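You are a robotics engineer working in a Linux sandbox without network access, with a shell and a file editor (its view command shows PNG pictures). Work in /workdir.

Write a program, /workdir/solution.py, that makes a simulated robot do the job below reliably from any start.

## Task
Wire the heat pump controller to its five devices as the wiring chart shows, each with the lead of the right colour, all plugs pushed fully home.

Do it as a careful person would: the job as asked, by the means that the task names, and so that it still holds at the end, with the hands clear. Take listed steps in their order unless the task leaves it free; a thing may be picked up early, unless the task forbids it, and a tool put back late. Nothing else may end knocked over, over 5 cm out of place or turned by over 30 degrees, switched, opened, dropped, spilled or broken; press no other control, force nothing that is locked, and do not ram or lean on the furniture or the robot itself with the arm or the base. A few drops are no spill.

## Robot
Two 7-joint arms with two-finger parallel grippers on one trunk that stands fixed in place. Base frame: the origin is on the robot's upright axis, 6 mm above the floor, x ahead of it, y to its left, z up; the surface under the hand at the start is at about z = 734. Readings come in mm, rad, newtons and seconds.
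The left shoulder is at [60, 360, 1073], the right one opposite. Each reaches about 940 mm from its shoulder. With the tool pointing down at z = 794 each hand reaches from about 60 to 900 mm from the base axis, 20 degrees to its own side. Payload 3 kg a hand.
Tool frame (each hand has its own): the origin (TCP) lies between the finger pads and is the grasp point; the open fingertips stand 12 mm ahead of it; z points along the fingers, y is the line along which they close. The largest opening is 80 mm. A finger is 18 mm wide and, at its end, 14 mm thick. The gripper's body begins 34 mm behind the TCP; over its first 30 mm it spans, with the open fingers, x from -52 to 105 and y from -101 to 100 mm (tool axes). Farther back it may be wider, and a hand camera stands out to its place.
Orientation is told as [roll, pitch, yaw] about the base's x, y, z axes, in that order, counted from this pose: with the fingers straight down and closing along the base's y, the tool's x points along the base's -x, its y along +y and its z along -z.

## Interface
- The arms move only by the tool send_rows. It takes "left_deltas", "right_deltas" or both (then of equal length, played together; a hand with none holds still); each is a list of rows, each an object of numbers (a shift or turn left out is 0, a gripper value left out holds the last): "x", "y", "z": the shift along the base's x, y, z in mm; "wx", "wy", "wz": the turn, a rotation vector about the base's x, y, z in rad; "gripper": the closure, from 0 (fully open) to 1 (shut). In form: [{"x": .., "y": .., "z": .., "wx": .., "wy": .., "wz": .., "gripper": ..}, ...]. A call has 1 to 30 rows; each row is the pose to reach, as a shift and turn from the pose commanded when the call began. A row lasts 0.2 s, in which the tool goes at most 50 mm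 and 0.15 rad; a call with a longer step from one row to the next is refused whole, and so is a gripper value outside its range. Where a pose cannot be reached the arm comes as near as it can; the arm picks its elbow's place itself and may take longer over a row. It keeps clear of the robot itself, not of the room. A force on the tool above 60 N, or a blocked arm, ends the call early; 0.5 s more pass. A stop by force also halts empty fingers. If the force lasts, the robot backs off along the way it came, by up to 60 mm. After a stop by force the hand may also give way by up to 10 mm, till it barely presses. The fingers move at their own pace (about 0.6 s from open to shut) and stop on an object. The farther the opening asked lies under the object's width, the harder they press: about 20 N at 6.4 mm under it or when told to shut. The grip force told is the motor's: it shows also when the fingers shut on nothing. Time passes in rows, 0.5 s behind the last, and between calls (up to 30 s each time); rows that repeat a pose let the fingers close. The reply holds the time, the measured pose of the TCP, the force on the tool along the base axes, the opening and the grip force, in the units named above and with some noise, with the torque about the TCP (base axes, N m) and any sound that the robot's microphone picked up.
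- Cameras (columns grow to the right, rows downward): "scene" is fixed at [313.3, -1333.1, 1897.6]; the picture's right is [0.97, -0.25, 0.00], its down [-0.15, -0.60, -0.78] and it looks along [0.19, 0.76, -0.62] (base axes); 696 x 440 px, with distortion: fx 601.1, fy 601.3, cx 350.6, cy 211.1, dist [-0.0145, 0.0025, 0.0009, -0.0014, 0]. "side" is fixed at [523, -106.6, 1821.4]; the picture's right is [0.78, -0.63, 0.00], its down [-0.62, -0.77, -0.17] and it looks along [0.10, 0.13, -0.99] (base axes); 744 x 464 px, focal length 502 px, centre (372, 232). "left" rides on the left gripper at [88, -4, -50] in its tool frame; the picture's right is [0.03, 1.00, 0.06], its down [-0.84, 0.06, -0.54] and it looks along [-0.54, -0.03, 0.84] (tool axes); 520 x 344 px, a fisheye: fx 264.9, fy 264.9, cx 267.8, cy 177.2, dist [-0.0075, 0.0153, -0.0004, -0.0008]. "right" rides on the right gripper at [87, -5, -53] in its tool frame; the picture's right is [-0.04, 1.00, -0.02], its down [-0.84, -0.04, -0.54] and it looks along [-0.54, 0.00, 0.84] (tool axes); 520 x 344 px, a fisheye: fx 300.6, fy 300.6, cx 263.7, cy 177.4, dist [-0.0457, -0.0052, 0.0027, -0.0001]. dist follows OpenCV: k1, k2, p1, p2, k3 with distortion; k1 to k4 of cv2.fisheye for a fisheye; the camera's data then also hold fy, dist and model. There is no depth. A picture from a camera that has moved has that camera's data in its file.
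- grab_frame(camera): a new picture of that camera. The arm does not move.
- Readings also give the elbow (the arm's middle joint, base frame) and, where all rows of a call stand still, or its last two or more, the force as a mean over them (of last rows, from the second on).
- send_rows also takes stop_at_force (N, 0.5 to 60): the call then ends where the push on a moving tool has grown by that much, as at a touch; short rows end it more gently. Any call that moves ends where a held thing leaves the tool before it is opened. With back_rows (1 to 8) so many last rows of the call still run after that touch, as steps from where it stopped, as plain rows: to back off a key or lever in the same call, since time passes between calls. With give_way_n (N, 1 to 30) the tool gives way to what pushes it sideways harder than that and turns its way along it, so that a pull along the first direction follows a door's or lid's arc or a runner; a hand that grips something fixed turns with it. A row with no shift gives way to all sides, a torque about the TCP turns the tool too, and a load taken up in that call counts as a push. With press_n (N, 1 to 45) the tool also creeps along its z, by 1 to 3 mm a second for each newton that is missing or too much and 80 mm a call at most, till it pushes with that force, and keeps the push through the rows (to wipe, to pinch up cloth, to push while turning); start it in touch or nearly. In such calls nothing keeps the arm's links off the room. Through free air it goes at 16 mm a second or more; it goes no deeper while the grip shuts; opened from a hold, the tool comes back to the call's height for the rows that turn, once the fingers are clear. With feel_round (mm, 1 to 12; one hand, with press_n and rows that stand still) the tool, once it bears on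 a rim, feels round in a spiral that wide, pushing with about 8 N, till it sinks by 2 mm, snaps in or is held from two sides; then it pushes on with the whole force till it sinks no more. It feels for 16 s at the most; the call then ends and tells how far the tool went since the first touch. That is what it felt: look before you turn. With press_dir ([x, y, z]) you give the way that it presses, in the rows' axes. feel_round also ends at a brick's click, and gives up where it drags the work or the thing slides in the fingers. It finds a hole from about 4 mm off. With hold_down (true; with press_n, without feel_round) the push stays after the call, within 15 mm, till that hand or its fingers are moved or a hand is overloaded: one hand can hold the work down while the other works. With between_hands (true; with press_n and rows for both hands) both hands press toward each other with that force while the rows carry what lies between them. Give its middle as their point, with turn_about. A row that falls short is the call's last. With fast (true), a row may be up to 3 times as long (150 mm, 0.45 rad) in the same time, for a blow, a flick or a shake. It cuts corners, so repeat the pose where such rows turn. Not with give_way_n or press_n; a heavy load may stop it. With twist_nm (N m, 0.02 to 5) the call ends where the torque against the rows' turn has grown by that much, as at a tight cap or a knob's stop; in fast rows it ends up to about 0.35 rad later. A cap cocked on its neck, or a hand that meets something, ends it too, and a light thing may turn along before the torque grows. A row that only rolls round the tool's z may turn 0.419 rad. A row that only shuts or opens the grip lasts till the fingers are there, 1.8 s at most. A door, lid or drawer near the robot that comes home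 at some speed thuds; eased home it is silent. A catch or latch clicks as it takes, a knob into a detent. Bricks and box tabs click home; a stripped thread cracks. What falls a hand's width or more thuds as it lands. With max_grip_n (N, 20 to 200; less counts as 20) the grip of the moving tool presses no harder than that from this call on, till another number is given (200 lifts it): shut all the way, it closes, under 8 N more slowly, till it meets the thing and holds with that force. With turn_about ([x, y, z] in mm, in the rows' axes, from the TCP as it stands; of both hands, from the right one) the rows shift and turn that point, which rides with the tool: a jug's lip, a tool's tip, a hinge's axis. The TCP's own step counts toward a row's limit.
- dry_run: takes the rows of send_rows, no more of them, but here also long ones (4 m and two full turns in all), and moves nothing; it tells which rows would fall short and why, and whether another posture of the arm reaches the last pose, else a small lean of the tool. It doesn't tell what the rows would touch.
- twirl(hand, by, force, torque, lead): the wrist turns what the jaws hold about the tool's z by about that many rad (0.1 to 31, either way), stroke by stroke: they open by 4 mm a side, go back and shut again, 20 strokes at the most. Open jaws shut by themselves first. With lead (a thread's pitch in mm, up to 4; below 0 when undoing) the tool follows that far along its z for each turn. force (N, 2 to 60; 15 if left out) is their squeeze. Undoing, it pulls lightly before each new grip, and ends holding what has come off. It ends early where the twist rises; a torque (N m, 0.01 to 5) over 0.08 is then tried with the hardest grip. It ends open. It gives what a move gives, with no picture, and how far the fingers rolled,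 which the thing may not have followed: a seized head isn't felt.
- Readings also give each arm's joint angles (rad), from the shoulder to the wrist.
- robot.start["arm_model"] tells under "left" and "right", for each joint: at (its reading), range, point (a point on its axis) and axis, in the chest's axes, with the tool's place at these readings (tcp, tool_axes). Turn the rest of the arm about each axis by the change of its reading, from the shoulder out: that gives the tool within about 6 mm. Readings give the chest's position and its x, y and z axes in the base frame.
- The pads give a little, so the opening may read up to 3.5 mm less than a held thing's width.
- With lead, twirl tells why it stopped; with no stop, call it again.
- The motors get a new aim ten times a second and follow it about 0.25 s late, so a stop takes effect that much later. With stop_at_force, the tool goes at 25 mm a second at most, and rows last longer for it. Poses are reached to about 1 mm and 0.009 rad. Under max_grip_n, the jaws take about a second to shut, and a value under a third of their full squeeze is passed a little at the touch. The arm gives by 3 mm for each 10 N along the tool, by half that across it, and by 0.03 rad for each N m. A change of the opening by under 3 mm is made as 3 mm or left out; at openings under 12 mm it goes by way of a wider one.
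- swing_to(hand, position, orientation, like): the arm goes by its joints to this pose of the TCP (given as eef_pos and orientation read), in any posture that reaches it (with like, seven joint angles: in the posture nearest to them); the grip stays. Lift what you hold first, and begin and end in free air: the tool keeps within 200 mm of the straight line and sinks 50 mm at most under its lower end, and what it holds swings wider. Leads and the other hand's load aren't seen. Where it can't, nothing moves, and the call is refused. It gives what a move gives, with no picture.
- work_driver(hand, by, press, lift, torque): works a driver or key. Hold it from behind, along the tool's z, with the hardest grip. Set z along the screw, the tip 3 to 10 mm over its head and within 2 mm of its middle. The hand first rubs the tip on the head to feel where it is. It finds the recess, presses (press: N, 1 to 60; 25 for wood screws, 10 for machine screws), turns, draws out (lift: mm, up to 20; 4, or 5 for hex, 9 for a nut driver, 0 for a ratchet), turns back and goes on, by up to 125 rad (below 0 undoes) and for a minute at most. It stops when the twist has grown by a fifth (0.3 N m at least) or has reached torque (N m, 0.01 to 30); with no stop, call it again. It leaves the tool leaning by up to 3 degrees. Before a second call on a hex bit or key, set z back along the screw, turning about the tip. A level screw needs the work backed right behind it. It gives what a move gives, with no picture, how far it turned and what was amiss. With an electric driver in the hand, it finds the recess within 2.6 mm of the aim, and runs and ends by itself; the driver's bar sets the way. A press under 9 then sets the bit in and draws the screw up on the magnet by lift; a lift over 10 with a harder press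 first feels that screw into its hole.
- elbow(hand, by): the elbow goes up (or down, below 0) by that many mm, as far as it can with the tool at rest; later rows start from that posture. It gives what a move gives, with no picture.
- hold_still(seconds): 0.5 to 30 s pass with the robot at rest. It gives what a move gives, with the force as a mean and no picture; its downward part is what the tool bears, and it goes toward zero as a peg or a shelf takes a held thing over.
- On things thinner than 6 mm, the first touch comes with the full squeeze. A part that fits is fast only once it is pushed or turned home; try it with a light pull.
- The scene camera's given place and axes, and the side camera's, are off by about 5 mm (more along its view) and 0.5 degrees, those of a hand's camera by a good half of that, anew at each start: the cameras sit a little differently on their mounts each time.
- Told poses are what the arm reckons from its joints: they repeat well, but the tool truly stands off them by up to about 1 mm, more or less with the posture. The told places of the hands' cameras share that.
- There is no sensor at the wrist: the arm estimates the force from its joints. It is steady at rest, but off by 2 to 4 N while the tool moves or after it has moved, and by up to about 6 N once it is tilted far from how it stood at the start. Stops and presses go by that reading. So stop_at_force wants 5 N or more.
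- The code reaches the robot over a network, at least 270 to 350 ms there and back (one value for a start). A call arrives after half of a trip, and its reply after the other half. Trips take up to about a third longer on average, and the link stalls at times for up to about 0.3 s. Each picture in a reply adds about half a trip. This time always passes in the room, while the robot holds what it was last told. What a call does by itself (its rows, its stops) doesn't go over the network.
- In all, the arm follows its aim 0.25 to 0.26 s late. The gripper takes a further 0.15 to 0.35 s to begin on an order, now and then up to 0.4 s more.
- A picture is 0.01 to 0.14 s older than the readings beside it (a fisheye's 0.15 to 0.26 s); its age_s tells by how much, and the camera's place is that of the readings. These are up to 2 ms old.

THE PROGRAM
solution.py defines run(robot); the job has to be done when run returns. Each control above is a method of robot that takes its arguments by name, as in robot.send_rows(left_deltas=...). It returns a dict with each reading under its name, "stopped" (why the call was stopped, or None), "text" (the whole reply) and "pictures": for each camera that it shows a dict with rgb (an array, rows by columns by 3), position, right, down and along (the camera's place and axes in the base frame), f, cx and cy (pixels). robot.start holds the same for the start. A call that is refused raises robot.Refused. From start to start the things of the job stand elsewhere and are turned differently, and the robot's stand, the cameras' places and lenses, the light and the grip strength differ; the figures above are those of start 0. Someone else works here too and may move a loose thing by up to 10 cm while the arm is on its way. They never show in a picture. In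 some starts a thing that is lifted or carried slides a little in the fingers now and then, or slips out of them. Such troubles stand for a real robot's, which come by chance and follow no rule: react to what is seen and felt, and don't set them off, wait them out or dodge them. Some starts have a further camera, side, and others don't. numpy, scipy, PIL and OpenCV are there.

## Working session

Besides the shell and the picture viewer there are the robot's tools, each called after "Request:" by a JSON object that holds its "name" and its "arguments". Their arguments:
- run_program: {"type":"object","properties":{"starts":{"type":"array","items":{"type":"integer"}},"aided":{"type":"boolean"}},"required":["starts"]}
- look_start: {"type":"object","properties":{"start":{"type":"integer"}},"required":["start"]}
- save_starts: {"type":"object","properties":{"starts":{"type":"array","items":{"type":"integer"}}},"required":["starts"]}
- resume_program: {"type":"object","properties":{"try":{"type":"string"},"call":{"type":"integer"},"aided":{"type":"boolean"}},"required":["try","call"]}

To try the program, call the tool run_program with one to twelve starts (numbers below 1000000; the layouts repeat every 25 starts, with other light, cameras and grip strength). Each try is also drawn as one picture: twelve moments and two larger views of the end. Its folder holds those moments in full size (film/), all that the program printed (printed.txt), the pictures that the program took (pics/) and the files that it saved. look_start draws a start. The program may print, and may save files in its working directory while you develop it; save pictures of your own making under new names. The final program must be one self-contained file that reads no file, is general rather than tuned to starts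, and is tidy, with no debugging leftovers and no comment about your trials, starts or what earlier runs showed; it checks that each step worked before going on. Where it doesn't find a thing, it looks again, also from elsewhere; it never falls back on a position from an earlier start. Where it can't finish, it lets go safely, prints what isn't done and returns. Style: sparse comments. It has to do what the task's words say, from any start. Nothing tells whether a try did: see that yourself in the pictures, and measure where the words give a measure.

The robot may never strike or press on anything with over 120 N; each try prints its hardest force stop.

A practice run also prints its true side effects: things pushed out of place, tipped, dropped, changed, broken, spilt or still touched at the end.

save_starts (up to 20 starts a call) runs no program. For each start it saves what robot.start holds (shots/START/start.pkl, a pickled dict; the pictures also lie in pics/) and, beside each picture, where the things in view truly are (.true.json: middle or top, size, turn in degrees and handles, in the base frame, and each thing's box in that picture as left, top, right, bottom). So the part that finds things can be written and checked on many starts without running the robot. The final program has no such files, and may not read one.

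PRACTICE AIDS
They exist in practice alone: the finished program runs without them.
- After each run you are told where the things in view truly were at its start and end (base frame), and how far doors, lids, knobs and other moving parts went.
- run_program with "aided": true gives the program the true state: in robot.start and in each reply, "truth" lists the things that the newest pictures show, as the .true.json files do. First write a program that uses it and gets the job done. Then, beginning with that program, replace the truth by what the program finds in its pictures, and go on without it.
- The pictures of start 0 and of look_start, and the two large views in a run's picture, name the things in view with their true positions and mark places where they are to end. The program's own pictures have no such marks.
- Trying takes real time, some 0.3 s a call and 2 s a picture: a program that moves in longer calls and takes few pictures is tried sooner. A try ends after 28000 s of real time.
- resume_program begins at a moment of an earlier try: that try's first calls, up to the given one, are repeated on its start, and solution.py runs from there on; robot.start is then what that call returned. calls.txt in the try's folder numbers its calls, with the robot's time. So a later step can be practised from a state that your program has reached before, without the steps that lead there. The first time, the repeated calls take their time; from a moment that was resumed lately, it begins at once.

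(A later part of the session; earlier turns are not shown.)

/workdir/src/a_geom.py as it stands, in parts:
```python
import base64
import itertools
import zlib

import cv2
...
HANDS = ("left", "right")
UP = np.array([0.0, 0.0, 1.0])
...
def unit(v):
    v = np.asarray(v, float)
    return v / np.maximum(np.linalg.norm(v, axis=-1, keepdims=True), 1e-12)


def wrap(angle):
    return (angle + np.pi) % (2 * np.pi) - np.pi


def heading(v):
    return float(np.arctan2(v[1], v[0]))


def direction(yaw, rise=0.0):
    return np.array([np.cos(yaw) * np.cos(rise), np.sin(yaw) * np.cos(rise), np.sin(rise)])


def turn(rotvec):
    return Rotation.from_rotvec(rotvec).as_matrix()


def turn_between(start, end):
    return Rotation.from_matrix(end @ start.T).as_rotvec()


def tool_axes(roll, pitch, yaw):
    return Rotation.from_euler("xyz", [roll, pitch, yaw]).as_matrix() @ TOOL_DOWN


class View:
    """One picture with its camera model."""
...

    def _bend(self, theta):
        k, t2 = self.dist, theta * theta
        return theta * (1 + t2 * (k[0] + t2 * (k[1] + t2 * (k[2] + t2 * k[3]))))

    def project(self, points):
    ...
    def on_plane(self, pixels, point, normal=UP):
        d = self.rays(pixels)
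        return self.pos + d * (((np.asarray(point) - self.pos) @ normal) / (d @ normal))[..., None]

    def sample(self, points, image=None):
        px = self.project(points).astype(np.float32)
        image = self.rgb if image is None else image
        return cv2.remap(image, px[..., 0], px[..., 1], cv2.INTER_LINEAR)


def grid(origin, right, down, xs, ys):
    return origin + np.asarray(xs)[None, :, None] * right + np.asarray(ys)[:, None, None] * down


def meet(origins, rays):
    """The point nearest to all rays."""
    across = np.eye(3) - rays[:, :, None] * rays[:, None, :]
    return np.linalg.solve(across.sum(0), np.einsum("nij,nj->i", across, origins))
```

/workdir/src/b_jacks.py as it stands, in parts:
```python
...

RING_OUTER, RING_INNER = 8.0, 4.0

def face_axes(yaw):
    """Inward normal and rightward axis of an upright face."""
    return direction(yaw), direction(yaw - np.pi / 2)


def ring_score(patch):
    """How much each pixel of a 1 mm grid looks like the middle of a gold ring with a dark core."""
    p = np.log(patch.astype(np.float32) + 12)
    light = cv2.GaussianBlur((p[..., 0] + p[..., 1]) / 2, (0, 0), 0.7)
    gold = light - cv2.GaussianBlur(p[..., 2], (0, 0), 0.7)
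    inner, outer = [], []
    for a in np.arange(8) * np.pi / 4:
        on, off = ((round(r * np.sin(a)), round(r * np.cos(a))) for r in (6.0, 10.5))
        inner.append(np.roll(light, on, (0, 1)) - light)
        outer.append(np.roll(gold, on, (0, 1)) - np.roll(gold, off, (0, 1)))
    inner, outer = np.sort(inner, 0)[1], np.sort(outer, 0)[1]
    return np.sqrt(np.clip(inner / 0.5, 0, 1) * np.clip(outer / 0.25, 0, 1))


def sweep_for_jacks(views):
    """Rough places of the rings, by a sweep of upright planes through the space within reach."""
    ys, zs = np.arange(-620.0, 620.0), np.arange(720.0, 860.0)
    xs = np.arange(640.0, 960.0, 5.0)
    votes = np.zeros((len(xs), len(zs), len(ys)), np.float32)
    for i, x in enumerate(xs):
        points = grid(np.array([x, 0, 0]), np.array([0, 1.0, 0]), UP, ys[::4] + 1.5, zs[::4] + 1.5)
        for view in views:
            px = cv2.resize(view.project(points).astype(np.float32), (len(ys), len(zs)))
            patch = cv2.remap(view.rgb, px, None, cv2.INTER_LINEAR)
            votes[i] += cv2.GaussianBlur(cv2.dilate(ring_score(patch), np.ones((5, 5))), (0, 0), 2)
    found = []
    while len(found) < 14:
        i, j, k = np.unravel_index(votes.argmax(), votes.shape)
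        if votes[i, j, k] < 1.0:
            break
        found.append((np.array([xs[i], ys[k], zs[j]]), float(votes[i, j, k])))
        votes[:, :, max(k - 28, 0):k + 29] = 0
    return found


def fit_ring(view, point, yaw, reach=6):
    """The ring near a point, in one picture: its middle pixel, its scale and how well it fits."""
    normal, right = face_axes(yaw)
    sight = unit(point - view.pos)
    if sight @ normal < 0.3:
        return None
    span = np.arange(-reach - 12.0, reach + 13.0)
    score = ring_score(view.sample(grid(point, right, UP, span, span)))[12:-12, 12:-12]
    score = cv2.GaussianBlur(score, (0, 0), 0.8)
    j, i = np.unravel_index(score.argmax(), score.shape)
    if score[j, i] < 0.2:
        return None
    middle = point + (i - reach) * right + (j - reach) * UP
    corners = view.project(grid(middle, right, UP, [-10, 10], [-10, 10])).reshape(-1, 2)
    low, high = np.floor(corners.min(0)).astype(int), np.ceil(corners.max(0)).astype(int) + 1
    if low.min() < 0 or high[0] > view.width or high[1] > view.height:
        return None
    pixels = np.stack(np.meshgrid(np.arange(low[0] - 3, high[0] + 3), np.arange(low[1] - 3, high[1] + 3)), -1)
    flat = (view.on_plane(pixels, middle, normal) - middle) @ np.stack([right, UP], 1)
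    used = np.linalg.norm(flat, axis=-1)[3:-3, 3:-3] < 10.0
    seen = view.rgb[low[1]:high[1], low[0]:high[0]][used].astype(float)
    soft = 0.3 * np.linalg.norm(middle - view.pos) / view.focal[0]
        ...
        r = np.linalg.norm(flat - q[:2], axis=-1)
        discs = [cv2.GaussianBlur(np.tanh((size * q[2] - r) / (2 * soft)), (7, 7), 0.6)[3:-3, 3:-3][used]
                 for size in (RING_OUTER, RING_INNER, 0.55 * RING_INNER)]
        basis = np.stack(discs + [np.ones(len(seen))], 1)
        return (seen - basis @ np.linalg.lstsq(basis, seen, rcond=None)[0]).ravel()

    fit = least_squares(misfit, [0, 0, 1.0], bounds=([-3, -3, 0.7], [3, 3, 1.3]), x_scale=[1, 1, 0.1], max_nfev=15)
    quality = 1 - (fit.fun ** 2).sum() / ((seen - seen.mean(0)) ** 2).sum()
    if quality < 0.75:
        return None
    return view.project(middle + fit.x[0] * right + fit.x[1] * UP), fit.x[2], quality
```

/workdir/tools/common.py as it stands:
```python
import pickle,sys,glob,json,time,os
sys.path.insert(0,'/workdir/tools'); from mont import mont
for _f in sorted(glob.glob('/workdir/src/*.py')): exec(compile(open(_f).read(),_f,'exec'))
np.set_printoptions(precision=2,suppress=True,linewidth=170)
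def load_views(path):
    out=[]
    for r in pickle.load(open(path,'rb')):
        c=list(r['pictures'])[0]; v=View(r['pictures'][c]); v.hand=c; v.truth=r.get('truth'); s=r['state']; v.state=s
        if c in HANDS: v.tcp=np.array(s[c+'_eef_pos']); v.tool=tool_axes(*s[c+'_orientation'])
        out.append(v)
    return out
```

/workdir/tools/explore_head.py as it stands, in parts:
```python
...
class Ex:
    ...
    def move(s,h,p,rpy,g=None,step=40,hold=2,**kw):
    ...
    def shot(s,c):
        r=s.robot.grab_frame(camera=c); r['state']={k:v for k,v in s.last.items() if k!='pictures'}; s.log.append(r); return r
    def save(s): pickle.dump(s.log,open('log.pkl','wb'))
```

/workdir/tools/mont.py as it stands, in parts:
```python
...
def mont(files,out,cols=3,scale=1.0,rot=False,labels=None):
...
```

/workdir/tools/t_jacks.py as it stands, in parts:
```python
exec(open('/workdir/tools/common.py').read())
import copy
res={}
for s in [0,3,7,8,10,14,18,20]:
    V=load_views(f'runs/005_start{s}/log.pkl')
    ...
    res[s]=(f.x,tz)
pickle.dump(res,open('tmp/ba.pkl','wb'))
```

```bash
cd /workdir; d=$(ls -d runs/* | tail -1); grep -v -E "^(right|chest)" $d/out.txt
```

```text
(1, 0) before [-12.7   1.3  -0.6] after [-4.7  0.1 -0. ] [-4.93, 3.3, 3.12] None
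(1.5, 0) before [-13.    1.6  -0. ] after [-4.7  0.2 -0.1] [-5.09, 4.69, 2.05] None
(2, 0) before [-12.5   2.5  -0.4] after [-4.8  0.2 -0.1] [-5.08, 4.93, 0.78] None
(3, 0) before [-12.7   3.5  -0.5] after [-9.2  3.5 -1. ] [-18.58, 4.72, 2.66] None
(-1, 0) before [-12.9  -0.7  -0.5] after [-5.2 -0.1 -0. ] [-5.46, -0.34, 0.78] None
(-1.5, 0) before [-12.9  -0.6  -0.2] after [-5.1 -0.2 -0. ] [-6.23, -1.19, 1.41] None
(-2, 0) before [-12.7  -1.3  -0.5] after [-5.3 -0.1 -0.1] [-4.82, -0.95, 1.27] None
(-3, 0) before [-12.5  -2.8  -0.4] after [-5.3 -0.4 -0.1] [-7.15, -3.59, 1.17] None
(0, 1) before [-12.1   0.2   0.8] after [-5.3  0.  -0. ] [-6.37, 0.3, 0.05] None
(0, 1.5) before [-12.4   0.2   1.1] after [-5.  0. -0.] [-6.32, 2.14, -1.46] None
(0, 2) before [-12.2   0.4   2. ] after [-5.4 -0.1  0. ] [-4.57, 0.5, -2.53] None
(0, 3) before [-12.5   0.2   3. ] after [-5.5 -0.   0.2] [-4.22, 0.83, -2.99] None
(0, -1) before [-12.6   0.3  -1.5] after [-8.3  0.1 -1.5] [-18.56, 3.2, 3.77] None
(0, -1.5) before [-12.5   0.6  -2.1] after [-8.4  0.6 -1.8] [-18.54, 4.69, 4.62] None
(0, -2) before [-12.    0.3  -2.2] after [-8.4  0.4 -1.8] [-18.7, 5.35, 5.11] None
(0, -3) before [-12.4   0.8  -2.1] after [-8.5  0.9 -1.8] [-20.16, 3.37, 7.75] None
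[759.8, 69.0, 780.5] [([764.0, 68.0, 774.0], -96.0, 91), ([720.0, 203.0, 740.0], -52.0, 90)]
time_s: 124.0
left_eef_pos: [772.0, 67.6, 782.7]
left_orientation: [0.03, 0.009, -0.101]
left_wrist_force: [-2.7, 1.6, 0.1]
left_mean force: [-8.68, 5.08, -0.25]
left_ft_torque: [-0.07, -0.22, 0.12]
left_grip_width: 13.2
left_gripper_force: 44.0
left_joint angles: [0.346, 1.122, 0.082, 1.038, -0.12, 1.002, 0.346]
left_elbow: [359.0, 244.9, 1136.0]
left joints allow a turn about the tool's z of: [4.189, -1.92]
the left tool went since the first touch: [8.2, 0.3, -0.1]
heard: snap
stopped in row 5 (left hand): it sank and bears again, or is held from two sides; the commanded pose is now the measured one
[([777.0, 67.0, 777.0], -96.0, 90), ([721.0, 203.0, 740.0], -52.0, 90)]
[771.9, 67.6, 782.7] [6.14, -0.95, -2.58] None None
[770.4, 67.6, 782.8] [7.6, -1.54, -2.27] None None
[768.4, 68.1, 783.0] [7.07, -1.59, -1.76] None None
[765.3, 68.2, 783.2] [2.98, -0.1, -0.57] None None
[762.2, 68.0, 782.9] [-0.71, -0.15, -0.65] pop None
[760.4, 68.4, 782.7] [-1.18, -0.39, -1.38] None None
[758.4, 68.3, 782.8] [-0.93, -0.46, -1.13] None None
[756.7, 68.5, 782.4] [0.71, -0.5, -1.12] None None
```

View /workdir/tmp/a.png

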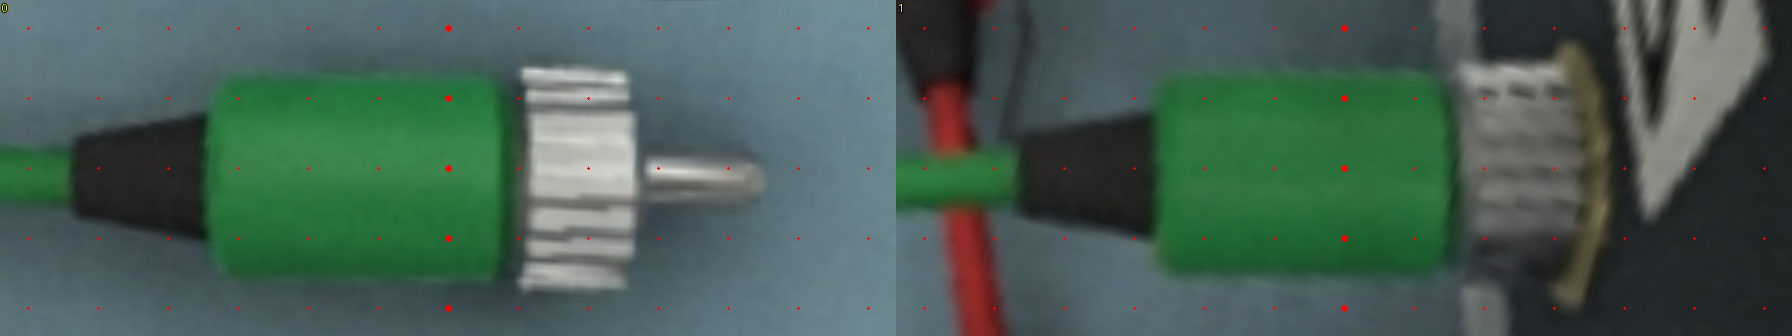

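```bash
cd /workdir
cat src/a_geom.py tools/explore_head.py > solution.py; cat >> solution.py <<'E'
import sys
def run(robot):
    out=open('out.txt','w'); sys.stdout=open('raw.txt','w')
    e=Ex(robot)
    def rep(tag,col='green'):
        t=e.shot('side')['truth']; print(tag,e.last['left_eef_pos'],e.last['left_grip_width'],e.last.get('heard'),[(x['centre'],x['yaw']+90,x['tilt']) for x in t if x['name']==col+' plug'],file=out)
        t=e.shot('right')['truth']; print('   ',[(x['centre'],x['yaw']+90,x['tilt']) for x in t if x['name']==col+' plug'],file=out)
    e.move('right',[620,-220,950],[0,-0.5,1.57])
    yaw=np.radians(-62)
    for z in (800,860,920,1000):
        e.move('left',[620,174,z],[0,0,yaw]); rep('up')
    e.move('left',[700,174,1000],[0,0,0]); rep('turn')
    e.move('left',[700,174,790],[0,0,0]); rep('down')
    e.move('left',[700,174,747],[0,0,0]); e.move('left',[700,174,747],[0,0,0],0.6,hold=4); e.move('left',[700,174,860],[0,0,0]); rep('released')
    c=np.array([704,44,745.8])-6*direction(np.radians(-88)); y=np.radians(-48)
    e.move('left',c+[0,0,110],[0,0,y],0.45); rep('above red','red'); e.move('left',c,[0,0,y],0.45); e.move('left',c,[0,0,y],1,hold=6); rep('skew','red'); e.shot('left')
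    e.move('left',c+[0,0,60],[0,0,y]); rep('lift','red')
    e.move('left',c+[-60,0,60],[0,0,0]); rep('turn','red')
    e.move('left',[760,115,784],[0,0,-0.1]); rep('at port','red')
    e.move('left',[740,-30,784],[0,0,-0.1]); rep('right','red')
    e.save(); out.flush()
E
```

```text
(no output)
```

Request:
{"name": "resume_program", "arguments": {"try": "006_start3", "call": 13, "aided": true}}

```text
start 3: the program ran to its end; ended at 76 s after 44 calls; force stops 0; side effects: hp red lead a is still touched; picture: runs/008_start3/film.png
truly, at the start (base frame, mm): green lead middle [601.0, 308.0, 735.0]; green plug middle [622.0, 170.0, 740.0], turned -152.0 degrees; green plug middle [696.0, 205.0, 740.0], turned -136.0 degrees; red lead middle [755.0, 161.0, 735.0]; red plug middle [704.0, 44.0, 740.0], turned -178.0 degrees; red plug middle [736.0, 22.0, 740.0], turned 164.0 degrees; yellow lead middle [668.0, -78.0, 739.0]; yellow plug middle [690.0, -185.0, 740.0], turned 165.0 degrees; yellow plug middle [732.0, -196.0, 740.0], turned 165.0 degrees; blue lead middle [642.0, -164.0, 736.0]; blue plug middle [668.0, -30.0, 740.0], turned -20.0 degrees; blue plug middle [709.0, -45.0, 740.0], turned -20.0 degrees; white lead middle [579.0, -291.0, 735.0]; white plug middle [585.0, -154.0, 740.0], turned -12.0 degrees; white plug middle [628.0, -163.0, 740.0], turned -12.0 degrees
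truly, at the end (base frame, mm): green lead middle [508.0, 175.0, 708.0]; green plug middle [634.0, 175.0, 740.0], turned -75.0 degrees; green plug middle [636.0, 193.0, 740.0], turned -82.0 degrees; red lead middle [675.0, 68.0, 742.0]; red plug middle [752.0, -31.0, 778.0], turned -95.0 degrees; red plug middle [764.0, -19.0, 740.0], turned -158.0 degrees; yellow lead middle [668.0, -78.0, 739.0]; yellow plug middle [690.0, -185.0, 740.0], turned 165.0 degrees; yellow plug middle [732.0, -196.0, 740.0], turned 165.0 degrees; blue lead middle [642.0, -164.0, 736.0]; blue plug middle [668.0, -30.0, 740.0], turned -20.0 degrees; blue plug middle [709.0, -45.0, 740.0], turned -20.0 degrees; white lead middle [579.0, -291.0, 735.0]; white plug middle [585.0, -154.0, 740.0], turned -12.0 degrees; white plug middle [628.0, -163.0, 740.0], turned -12.0 degrees; leak-finder spray middle [877.0, -451.0, 826.0], turned -115.0 degrees
```

```bash
cd /workdir; d=$(ls -d runs/* | tail -1); cat $d/out.txt; python3 - <<E
import sys,glob
sys.path.insert(0,'tools'); from mont import mont
f=[x for x in sorted(glob.glob('$d/pics/*.png')) if '000_' not in x and 'side' not in x]
f.pop(7); f.pop(0)
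mont(f,'tmp/a.png',4,0.9,rot=True)
E
```

```text
up [619.4, 174.0, 800.2] 13.2 None [([622.0, 169.0, 794.0], -62.0, 90), ([696.0, 205.0, 740.0], -46.0, 90)]
    [([622.0, 169.0, 794.0], -62.0, 90), ([696.0, 205.0, 740.0], -46.0, 90)]
up [619.9, 173.9, 860.1] 13.2 None [([622.0, 170.0, 854.0], -62.0, 90), ([700.0, 208.0, 740.0], -43.0, 90)]
    [([622.0, 170.0, 854.0], -62.0, 90), ([701.0, 209.0, 740.0], -43.0, 90)]
up [619.6, 173.8, 919.9] 13.2 None [([622.0, 169.0, 913.0], -62.0, 90), ([703.0, 207.0, 740.0], -37.0, 90)]
    [([622.0, 169.0, 913.0], -62.0, 90), ([703.0, 207.0, 740.0], -37.0, 90)]
up [620.0, 173.7, 1000.6] 13.2 None [([622.0, 169.0, 994.0], -62.0, 90), ([704.0, 204.0, 742.0], -21.0, 80)]
    [([622.0, 169.0, 994.0], -62.0, 90), ([704.0, 204.0, 742.0], -22.0, 81)]
turn [700.1, 174.2, 1000.2] 13.2 None [([705.0, 174.0, 994.0], 0.0, 90), ([705.0, 194.0, 744.0], 19.0, 72)]
    [([705.0, 174.0, 994.0], 0.0, 90), ([705.0, 194.0, 744.0], 19.0, 72)]
down [700.0, 173.4, 789.6] 13.2 None [([705.0, 174.0, 784.0], 0.0, 90), ([705.0, 187.0, 740.0], 4.0, 90)]
    [([705.0, 174.0, 784.0], 0.0, 90), ([705.0, 187.0, 740.0], 4.0, 90)]
released [700.3, 173.7, 859.9] 32.4 None [([705.0, 166.0, 740.0], 6.0, 90), ([706.0, 187.0, 740.0], 6.0, 90)]
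    [([705.0, 166.0, 740.0], 6.0, 90), ([706.0, 187.0, 740.0], 6.0, 90)]
above red [704.2, 49.9, 855.8] 44.4 None [([704.0, 44.0, 740.0], -88.0, 90), ([736.0, 22.0, 740.0], 254.0, 90)]
    [([704.0, 44.0, 740.0], -88.0, 90), ([736.0, 22.0, 740.0], 254.0, 90)]
skew [703.7, 49.7, 745.6] 13.2 None [([712.0, 41.0, 740.0], -47.0, 90), ([736.0, 22.0, 740.0], 254.0, 90)]
    [([712.0, 41.0, 740.0], -47.0, 90), ([736.0, 22.0, 740.0], 254.0, 90)]
lift [703.8, 49.9, 805.5] 13.2 None [([712.0, 41.0, 799.0], -47.0, 90), ([736.0, 22.0, 740.0], 254.0, 90)]
    [([712.0, 41.0, 799.0], -47.0, 90), ([736.0, 22.0, 740.0], 254.0, 90)]
turn [643.9, 50.2, 805.8] 13.2 None [([656.0, 50.0, 800.0], 0.0, 90), ([736.0, 19.0, 740.0], 247.0, 90)]
    [([656.0, 50.0, 800.0], 0.0, 90), ([736.0, 19.0, 740.0], 247.0, 90)]
at port [759.9, 115.5, 784.2] 13.2 None [([771.0, 114.0, 778.0], -5.0, 90), ([735.0, 20.0, 740.0], -84.0, 90)]
    [([771.0, 114.0, 778.0], -5.0, 90), ([735.0, 20.0, 740.0], -84.0, 90)]
right [740.0, -30.5, 783.7] 13.2 None [([752.0, -31.0, 778.0], -5.0, 90), ([760.0, -16.0, 740.0], -73.0, 90)]
    [([752.0, -31.0, 778.0], -5.0, 90), ([764.0, -19.0, 740.0], -68.0, 90)]
```

View /workdir/tmp/a.png

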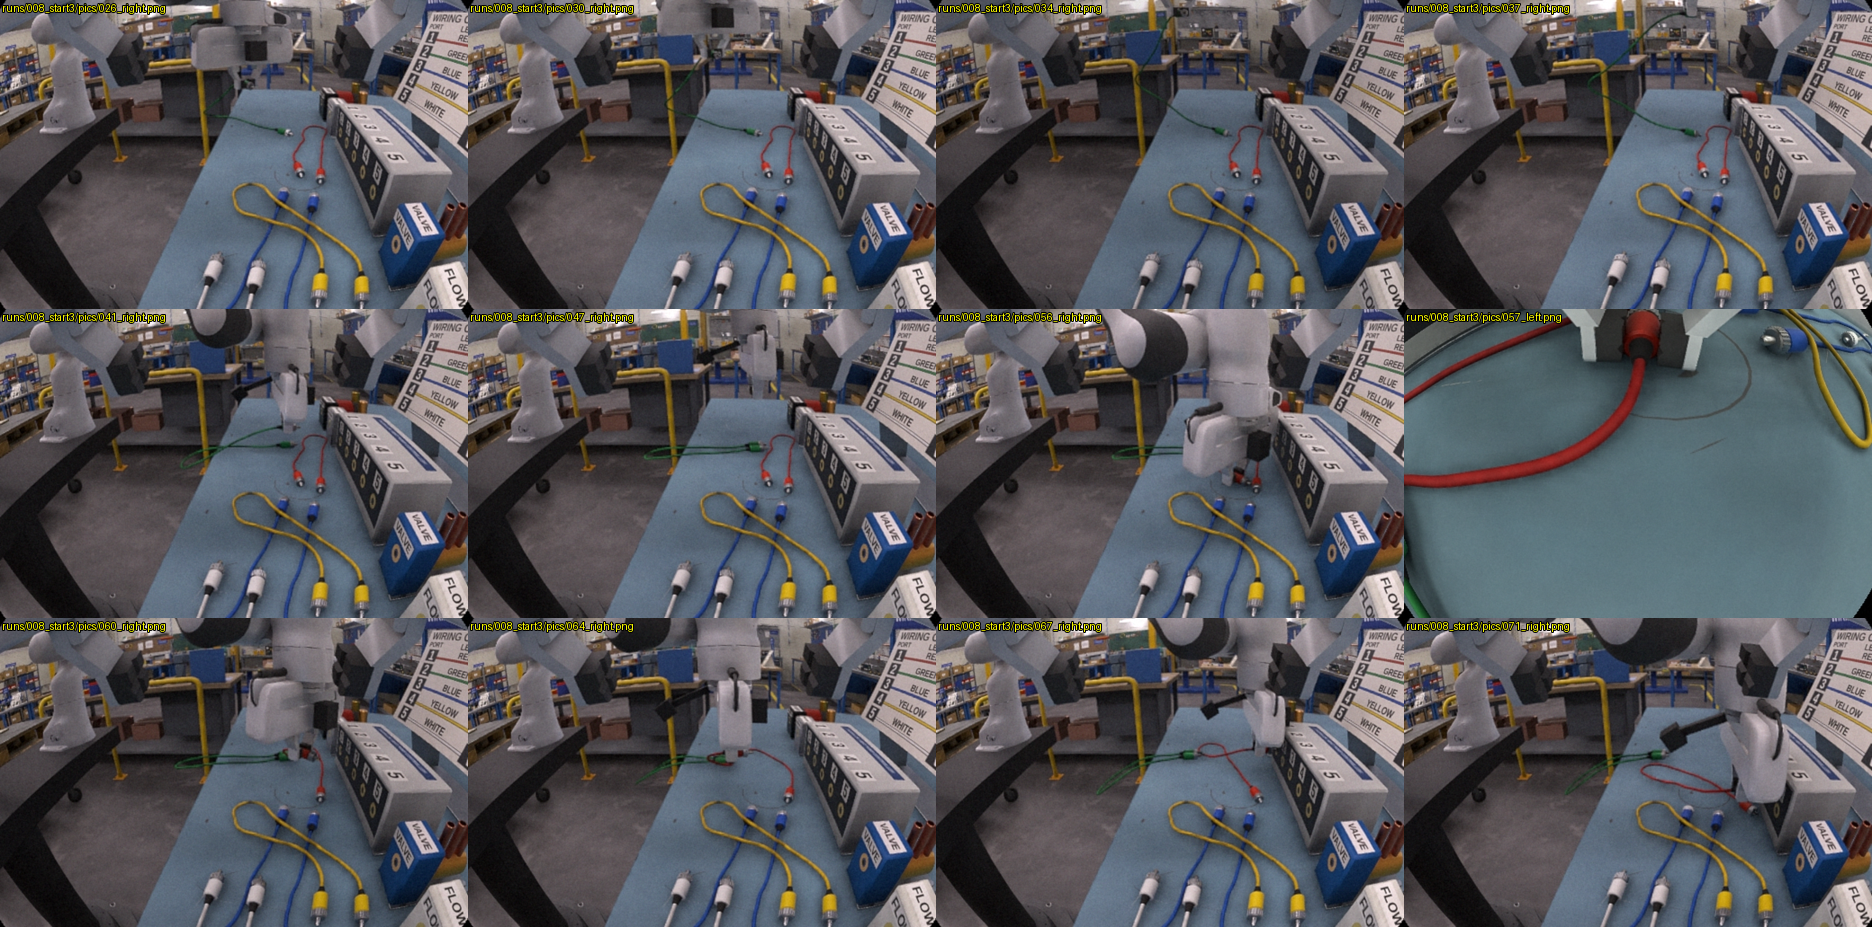

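```bash
cd /workdir
python3 - <<'E'
exec(open('tools/common.py').read())
V=load_views('runs/005_start3/log.pkl'); q,tz=pickle.load(open('tmp/ba.pkl','rb'))[3]
for v in V:
    k=HANDS.index(v.hand)*6; v.pos=v.pos+v.tool@q[k:k+3]; v.axes=v.axes@turn(q[k+3:k+6]/1000)
X=q[12:].reshape(-1,3); yaw=heading(X[0]-X[9])-np.pi/2; n,r=face_axes(yaw); O=X[4].copy(); O[2]=tz+.3
ims=[]
S=3.6
for v,lo in ((V[3],-380),(V[10],-30)):
    im=v.sample(grid(O,r,-UP,np.arange(lo,lo+460,1/S),np.arange(-110,10,1/S))).copy()
    for x in range(-400,440,20):
        for y in range(-100,10,20): cv2.circle(im,(int((x-lo)*S),int((y+110)*S)),3 if x%100==0 else 1,(255,0,0),-1)
    ims.append(im)
ims.append(np.hstack([cv2.resize(V[i].rgb[::-1,::-1],None,fx=1.5,fy=1.5)[40:472] for i in (0,7)]))
mont(ims,'tmp/a.png',1)
E
```

```text
(no output)
```

View /workdir/tmp/a.png

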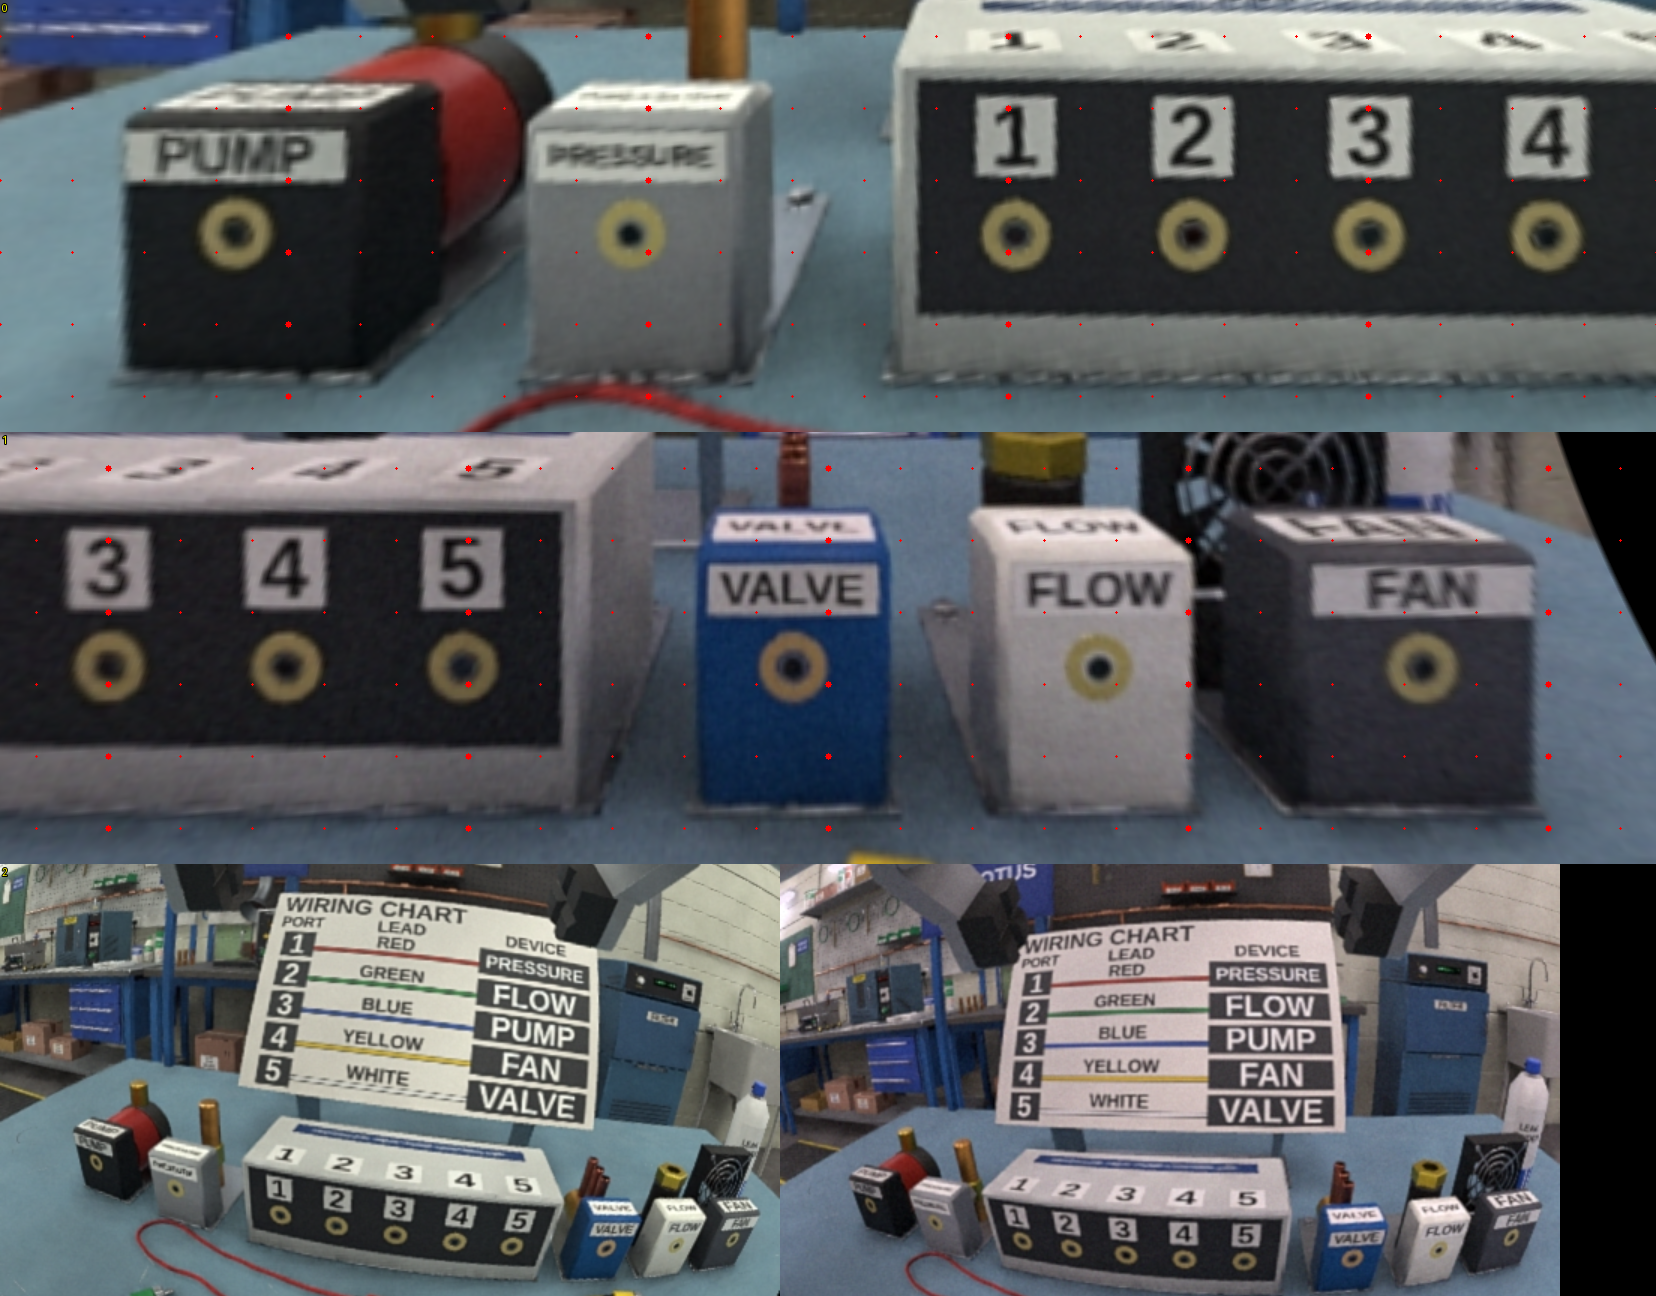

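```bash
cd /workdir
python3 - <<'E'
s=open('src/b_jacks.py').read()
s=s.replace("RING_OUTER, RING_INNER = 8.0, 4.0","RING_OUTER, RING_INNER = 9.2, 4.6\nPORT_PITCH = 48.0\nJACK_HEIGHT = 43.7")
s=s.replace("for r in (6.0, 10.5)","for r in (7.0, 12.0)")
a=s.index("def sweep_for_jacks"); b=s.index("def fit_ring")
s=s[:a]+s[b:]
s=s.replace("-reach - 12.0, reach + 13.0","-reach - 14.0, reach + 15.0").replace("[12:-12, 12:-12]","[14:-14, 14:-14]").replace("[-10, 10], [-10, 10]","[-12, 12], [-12, 12]").replace("< 10.0","< 12.0")
s=s.replace('its middle pixel, its scale and how well it fits.','its middle pixel, or None.').replace("    return view.project(middle + fit.x[0] * right + fit.x[1] * UP), fit.x[2], quality","    return view.project(middle + fit.x[0] * right + fit.x[1] * UP)")
s=s.replace("if quality < 0.75:","if quality < 0.82 or abs(fit.x[2] - 1) > 0.2:")
s+='''

def spot_rings(view):
    """Rings in one picture, as points whose distance is only a guess from their size."""
    spots = []
    for depth in 90 * 1.2 ** np.arange(10):
        ys = np.arange(-1.0, 1.0, 1 / (200 + depth)) * (200 + depth)
        zs = np.arange(700.0, 880.0) - view.pos[2]
        points = grid(view.pos + [depth, 0, 0], direction(np.pi / 2), UP, ys, zs)
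        score = cv2.GaussianBlur(ring_score(view.sample(points)), (0, 0), 1.2)
        peaks = (score > 0.3) & (score == cv2.dilate(score, np.ones((15, 15))))
        spots += [(score[j, i], points[j, i]) for j, i in np.argwhere(peaks)]
    found = []
    for _, point in sorted(spots, key=lambda spot: -spot[0])[:80]:
        if all(unit(point - view.pos) @ unit(other - view.pos) < np.cos(0.02) for other in found):
            pixel = fit_ring(view, point, 0.0, 2)
            if pixel is not None:
                found.append(view.on_plane(pixel, point, direction(0)))
    return found


def find_jacks(views):
    """Rings on which several pictures agree and that stand in one row, from left to right."""
    spots = [(k, view.pos, point) for k, view in enumerate(views) for point in view.rings]
    if len(spots) < 4:
        return np.zeros((0, 3))
    owner, origins, guesses = map(np.array, zip(*spots))
    rays, ranges = unit(guesses - origins), np.linalg.norm(guesses - origins, axis=1)
    offers = []
    for pair in map(list, itertools.combinations(range(len(spots)), 2)):
        if rays[pair[0]] @ rays[pair[1]] < np.cos(0.25) and np.linalg.norm(np.subtract(*guesses[pair])) < 120:
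            point = meet(origins[pair], rays[pair])
            miss = np.linalg.norm(np.cross(point - origins, rays), axis=1)
            agree = (miss < 8) & (abs(np.linalg.norm(point - origins, axis=1) / ranges - 1) < 0.25)
            offers.append((len(set(owner[agree])) - miss[agree].sum() / 16, agree))
    taken, points = np.zeros(len(spots), bool), []
    for _, agree in sorted(offers, key=lambda offer: -offer[0]):
        if len(set(owner[agree])) >= 2 and not (agree & taken).any():
            taken |= agree
            point = meet(origins[agree], rays[agree])
            if all(np.linalg.norm(point - other) > 25 for other in points):
                points.append(point)
    points, best = np.reshape(points, (-1, 3)), np.zeros((0, 3))
    for a, b in itertools.combinations(points, 2):
        line = points[np.linalg.norm(np.cross(points - a, unit(b - a)), axis=1) < 15]
        best = line if len(line) > len(best) else best
    return best[np.argsort(-best[:, 1])]


def row_yaw(jacks):
    return -float(np.arctan(np.polyfit(jacks[:, 1], jacks[:, 0], 1)[0]))


def calibrate(views, jacks):
    """Adjusts the jacks and the mounts of both hand cameras until all pictures agree."""
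    yaw = row_yaw(jacks)
    sights = []
    for view in views:
        pixels = {j: fit_ring(view, jack, yaw, 8) for j, jack in enumerate(jacks)}
        seen = [j for j in pixels if pixels[j] is not None]
        if seen:
            sights.append((view, seen, np.array([pixels[j] for j in seen])))

    def misfit(q):
        mounts, points = dict(zip(HANDS, q[:12].reshape(2, 6))), q[12:].reshape(-1, 3)
        parts = [(view.remounted(mounts[view.hand]).project(points[seen]) - pixels).ravel() / 0.4
                 for view, seen, pixels in sights]
        return np.concatenate(parts + [q[:12] / np.tile([3, 3, 3, 6, 6, 6], 2), (points - jacks).ravel() / 30])

    q = least_squares(misfit, np.r_[np.zeros(12), jacks.ravel()], loss="soft_l1").x
    counts = np.bincount([j for _, seen, _ in sights for j in seen], minlength=len(jacks))
    return dict(zip(HANDS, q[:12].reshape(2, 6))), q[12:].reshape(-1, 3)[counts >= 3]


class Row:
    """The line of jacks: the controller's ports and the devices beside it."""

    def __init__(self, jacks):
        self.jacks = jacks
        self.yaw = row_yaw(jacks)
        self.normal, self.right = face_axes(self.yaw)
        spans = np.linalg.norm(jacks[4:] - jacks[:-4], axis=1)
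        first = int(spans.argmin())
        self.ports = list(range(first, first + 5))
        self.devices = [j for j in range(len(jacks)) if j not in self.ports]
        self.scale = float(np.clip(spans[first] / 4 / PORT_PITCH, 0.9, 1.1))
        self.table = float(jacks[:, 2].mean() - JACK_HEIGHT * self.scale)

    @property
    def origin(self):
        return np.r_[self.jacks[self.ports[2], :2], self.table]

    def point(self, gap, side, height):
        """A point so far in front of the faces, to the left of the middle port and above the table."""
        return self.origin - gap * self.normal - side * self.right + height * UP

    def gap(self, points):
        return (self.origin - points) @ self.normal

    def side(self, points):
        return (self.origin - points) @ self.right
'''
open('src/b_jacks.py','w').write(s)
s=open('src/a_geom.py').read()
s=s.replace("import base64\nimport itertools\nimport zlib\n","import copy\nimport itertools\n")
s=s.replace('''
    def _bend(self''','''        self.hand = self.tcp = self.tool = self.rings = self.colours = None

    def remounted(self, mount):
        """The view with its camera shifted (mm, tool axes) and turned (mrad) on the hand."""
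        view = copy.copy(self)
        view.pos, view.axes = self.pos + self.tool @ mount[:3], self.axes @ turn(mount[3:] / 1000)
        return view

    def _bend(self''')
open('src/a_geom.py','w').write(s)
E
cat > src/e_arms.py <<'E'


# ---------------------------------------------------------------- arms

SIDE = {"left": 1, "right": -1}
FULL_OPENING = 80.0


def pose(position, yaw=0.0, lean=0.0, roll=0.0):
    """Position, roll, pitch and yaw; with a lean above 0 the fingers point forward."""
    return np.r_[position, roll, -lean, yaw]


def rest_pose(hand):
    return pose([470, 450 * SIDE[hand], 1060])


class Arms:
    """Moves the hands through absolute poses and takes pictures with their cameras."""

    def __init__(self, robot):
        self.robot = robot
        self.reply = robot.start
        self.aim = {hand: self.measured(hand, 0.0) for hand in HANDS}
        self.mounts = {hand: np.zeros(6) for hand in HANDS}
        self.sounds = []
        self.brackets = {}
        for hand in HANDS:
            view = View(robot.grab_frame(camera=hand)["pictures"][hand])
            self.brackets[hand] = (view.axes.T @ tool_axes(*self.aim[hand][3:]),
                                   (self.aim[hand][:3] - view.pos) @ view.axes)

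    def measured(self, hand, near_yaw=None):
        now = np.r_[self.reply[hand + "_eef_pos"], self.reply[hand + "_orientation"]].astype(float)
        near_yaw = self.aim[hand][5] if near_yaw is None else near_yaw
        now[5] = near_yaw + wrap(now[5] - near_yaw)
        return now

    def force(self, hand):
        return np.array(self.reply.get(hand + "_mean force", self.reply[hand + "_wrist_force"]), float)

    def opening(self, hand):
        return float(self.reply[hand + "_grip_width"])

    def send(self, **arguments):
        self.reply = self.robot.send_rows(**arguments)
        self.sounds += [sound for sound in ("snap", "pop") if sound in str(self.reply.get("heard"))]
        return not self.reply["stopped"] and "out of reach" not in self.reply["text"]

    def move(self, hand, *poses, **options):
        return self.move_together({hand: poses}, **options)

    def move_together(self, paths, opening=None, step=45.0, rest=1, touching=False, **options):
        """Runs each hand through its poses. Tells whether they got there unhindered."""
        tracks = {}
        for hand, poses in paths.items():
            track, last = [], self.aim[hand]
            for goal in poses:
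                change = goal - last
                count = int(max(np.linalg.norm(change[:3]) / step, np.linalg.norm(change[3:]) / 0.125)) + 1
                track += [last + change * (k + 1) / count for k in range(count)]
                last = goal
            tracks[hand] = track or [last]
        length = max(map(len, tracks.values())) + rest
        for first in range(0, length, 24):
            rows = {}
            for hand, track in tracks.items():
                part = [track[min(k, len(track) - 1)] for k in range(first, min(first + 24, length))]
                rows[hand + "_deltas"] = [self._row(self.aim[hand], goal, opening) for goal in part]
            free = self.send(**rows, **options)
            for hand, track in tracks.items():
                self.aim[hand] = track[min(first + 24, len(track)) - 1].copy()
                error = self.measured(hand) - self.aim[hand]
                if not free:
                    self.aim[hand] += error
                elif not touching:
                    self.aim[hand] += error * np.where(abs(error) > np.repeat([1.5, 0.015], 3), 1.0, 0.25)
            if not free:
                return False
        return True

    @staticmethod
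    def _row(start, goal, opening):
        change = np.r_[goal[:3] - start[:3], turn_between(tool_axes(*start[3:]), tool_axes(*goal[3:]))]
        row = dict(zip(("x", "y", "z", "wx", "wy", "wz"), map(float, change)))
        if opening is not None:
            row["gripper"] = float(np.clip(1 - opening / FULL_OPENING, 0, 1))
        return row

    def look(self, hand):
        view = View(self.robot.grab_frame(camera=hand)["pictures"][hand])
        axes, offset = self.brackets[hand]
        view.hand, view.tool, view.tcp = hand, view.axes @ axes, view.pos + view.axes @ offset
        return view.remounted(self.mounts[hand])

    def look_from(self, poses):
        self.move_together({hand: [goal] for hand, goal in poses.items()}, opening=FULL_OPENING, rest=2)
        return [self.look(hand) for hand in poses]
E
cat > tools/debug_tail.py <<'E'


import pickle as _pickle, sys as _sys, traceback as _tb, time as _time
class _Spy:
    def __init__(s,robot):
        s._r=robot; s.start=robot.start; s.Refused=robot.Refused; s.n=0; s.f=open('log.pkl','wb'); s.truth={}
        _pickle.dump(('start',{},robot.start),s.f)
    def __getattr__(s,name):
        def call(**kw):
            r=getattr(s._r,name)(**kw); s.n+=1
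            q=dict(r)
            q['pictures']={c:{**p,'rgb':cv2.imencode('.png',np.asarray(p['rgb'],np.uint8))[1]} for c,p in r.get('pictures',{}).items()}
            _pickle.dump((name,kw,q),s.f); s.f.flush()
            odd=[l[:170] for l in r['text'].split('\n') if l.startswith(('heard','stopped')) or 'out of reach' in l or 'went since' in l]
            if odd and name!='dry_run': print('      [%d]'%s.n,odd)
            return r
        return call
_run=run
def note(*a):
    print('[%d %.0fs]'%(_spy.n,_time.process_time()),*a,flush=True)
def run(robot):
    global _spy
    np.set_printoptions(precision=2,suppress=True,linewidth=170)
    keep=_sys.stdout; _sys.stdout=open('out.txt','w'); _spy=_Spy(robot)
    try: _run(_spy)
    except Exception: _tb.print_exc(file=_sys.stdout); print('CRASH',file=keep)
    finally: _sys.stdout.flush(); _sys.stdout=keep
E
cat > tools/build.sh <<'E'
#!/bin/bash
cd /workdir
if [ "$1" = final ]; then cat src/*.py | grep -v -E '^\s*note\(' > solution.py; else cat src/*.py $2 tools/debug_tail.py > solution.py; fi
python3 -m py_compile solution.py && wc -l solution.py
E
chmod +x tools/build.sh
cat >> tools/common.py <<'E'
def note(*a): print(*a)
def read_log(path):
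    f=open(path,'rb'); out=[]
    while True:
        try: name,kw,r=pickle.load(f)
        except Exception: return out
        if name!='start':
            for p in r['pictures'].values(): p['rgb']=cv2.imdecode(p['rgb'],1)
        out.append((name,kw,r))
class Replay:
    class Refused(Exception): pass
    class End(BaseException): pass
    def __init__(s,d,stop=None):
        s.log=read_log(d+'/log.pkl'); s.start=s.log[0][2]; s.n=0; s.stop=stop
    def __getattr__(s,name):
        def call(**kw):
            if s.n+1>=len(s.log) or s.n==s.stop: raise Replay.End()
            s.n+=1
            if s.log[s.n][0]!=name: print('diverged at',s.n); raise Replay.End()
            return s.log[s.n][2]
        return call
def rundir(s,n=None): return sorted(glob.glob('/workdir/runs/%s_start%d'%('*' if n is None else '%03d'%n,s)))[-1]
E
python3 - <<'E'
exec(open('tools/common.py').read())
for s in [0,3,7,8,10,14,18,20]:
    V=load_views(f'runs/005_start{s}/log.pkl')
    t=time.time()
    for v in V: v.rings=spot_rings(v)
    t1=time.time(); J0=find_jacks([V[0],V[7],V[6],V[13]]); J=find_jacks(V); t2=time.time(); m,X=calibrate(V,J); R=Row(X)
    tz=np.median([t['foot_top_z'][0] for t in V[1].truth if 'plug' in t['name']])
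    print(s,[len(v.rings) for v in V],len(J0),len(J),len(X),np.array([t1-t,t2-t1,time.time()-t2]),R.side(X).round(),round(R.table-tz,1))
E
```

```text
0 [9, 9, 8, 9, 6, 5, 5, 10, 9, 6, 8, 6, 5, 6] 10 10 10 [5.56 0.11 0.79] [ 315.  205.   96.   48.    0.  -48.  -96. -190. -275. -365.] 0.1
3 [10, 9, 7, 7, 6, 6, 6, 10, 8, 7, 9, 6, 5, 5] 10 10 10 [5.55 0.11 0.74] [ 315.  205.   98.   49.    0.  -49.  -98. -190. -275. -365.] 0.5
7 [9, 9, 6, 7, 5, 4, 4, 11, 9, 7, 9, 8, 7, 7] 10 10 10 [5.37 0.11 0.73] [ 316.  205.   98.   49.    0.  -49.  -98. -190. -275. -365.] -0.3
8 [10, 10, 6, 8, 7, 4, 7, 10, 10, 7, 9, 7, 5, 7] 10 10 10 [5.21 0.12 0.72] [ 315.  205.   95.   47.    0.  -47.  -95. -190. -275. -365.] -0.5
10 [10, 9, 7, 8, 6, 4, 6, 10, 9, 7, 8, 6, 6, 7] 9 10 10 [5.15 0.11 0.7 ] [ 314.  204.   99.   49.    0.  -49.  -99. -190. -275. -365.] 0.1
14 [10, 9, 7, 7, 6, 5, 6, 9, 9, 7, 8, 6, 5, 6] 10 10 10 [5.23 0.11 0.76] [ 315.  205.   97.   48.    0.  -48.  -97. -190. -275. -365.] -0.2
18 [10, 9, 8, 9, 6, 6, 5, 9, 8, 8, 8, 6, 4, 5] 9 10 10 [5.32 0.1  0.8 ] [ 315.  205.   93.   46.    0.  -47.  -93. -190. -275. -365.] 0.9
20 [10, 9, 7, 8, 6, 4, 6, 10, 9, 6, 8, 6, 5, 6] 10 10 10 [5.39 0.11 0.76] [ 315.  205.   99.   49.    0.  -49.  -99. -190. -275. -364.] -0.4
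```

```bash
cd /workdir; cat > src/g_job.py <<'E'


# ---------------------------------------------------------------- the job

class Unfinished(Exception):
    """The job cannot be taken any further."""


class Job:
    def __init__(self, robot):
        self.arms = Arms(robot)
        self.row = None

    def view_pairs(self, place, pairs):
        """Pictures from mirrored poses; while one hand is near the middle, the other keeps outside."""
        views = []
        for inner, outer in pairs:
            for near, far in (HANDS, HANDS[::-1])[:1 if inner == outer else 2]:
                views += self.arms.look_from({near: place(SIDE[near], *inner), far: place(SIDE[far], *outer)})
        return views

    def before_row(self, sign, gap, side, height, yaw, lean):
        return pose(self.row.point(gap, sign * side, height), self.row.yaw + sign * yaw, lean)

    def find_row(self):
        def in_room(sign, x, y, z, yaw, lean):
            return pose([x, sign * y, z], sign * yaw, lean)

        def gather(new):
            for view in new:
                view.rings = spot_rings(view)
            views.extend(new)
            return find_jacks(views)

        views = []
        for shift in (0, 35, -35):
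            wide = (560 + shift, 330, 1020, 0, 0.4)
            jacks = gather(self.view_pairs(in_room, [
                (wide, wide), ((590, 70 + shift, 1030, 0, 0.75), (610, 360 + shift, 960 + shift, -0.5, 0.3))]))
            if len(jacks) < 8:
                continue
            self.row = Row(jacks)
            jacks = gather(self.view_pairs(self.before_row, [
                ((130, 50 + shift, 160, 0.7, 0.3), (130, 340 + shift, 160, -0.7, 0.3)),
                ((120, 130 + shift, 150, -0.9, 0.2), (120, 280 + shift, 130, 0, 0.45)),
                ((80, 100 + shift, 130, 0, 0.05), (70, 300 + shift, 170, 0, -0.15))]))
            if len(jacks) >= 10:
                mounts, jacks = calibrate(views, jacks)
                if len(jacks) == 10:
                    self.arms.mounts, self.row = mounts, Row(jacks)
                    return [view.remounted(mounts[view.hand]) for view in views]
        raise Unfinished("the ten jacks were not found")

    def table_views(self):
        top = (85, 230, 200, 0, -0.4)
        return self.view_pairs(self.before_row, [(top, top), ((200, 100, 200, 0, -0.1), (200, 370, 200, 0, -0.1))])
E
cat > tmp/extra.py <<'E'
def run(robot):
    job=Job(robot); job.find_row(); note(job.row.jacks); job.table_views()
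E
tools/build.sh debug tmp/extra.py
```

```text
460 solution.py
```

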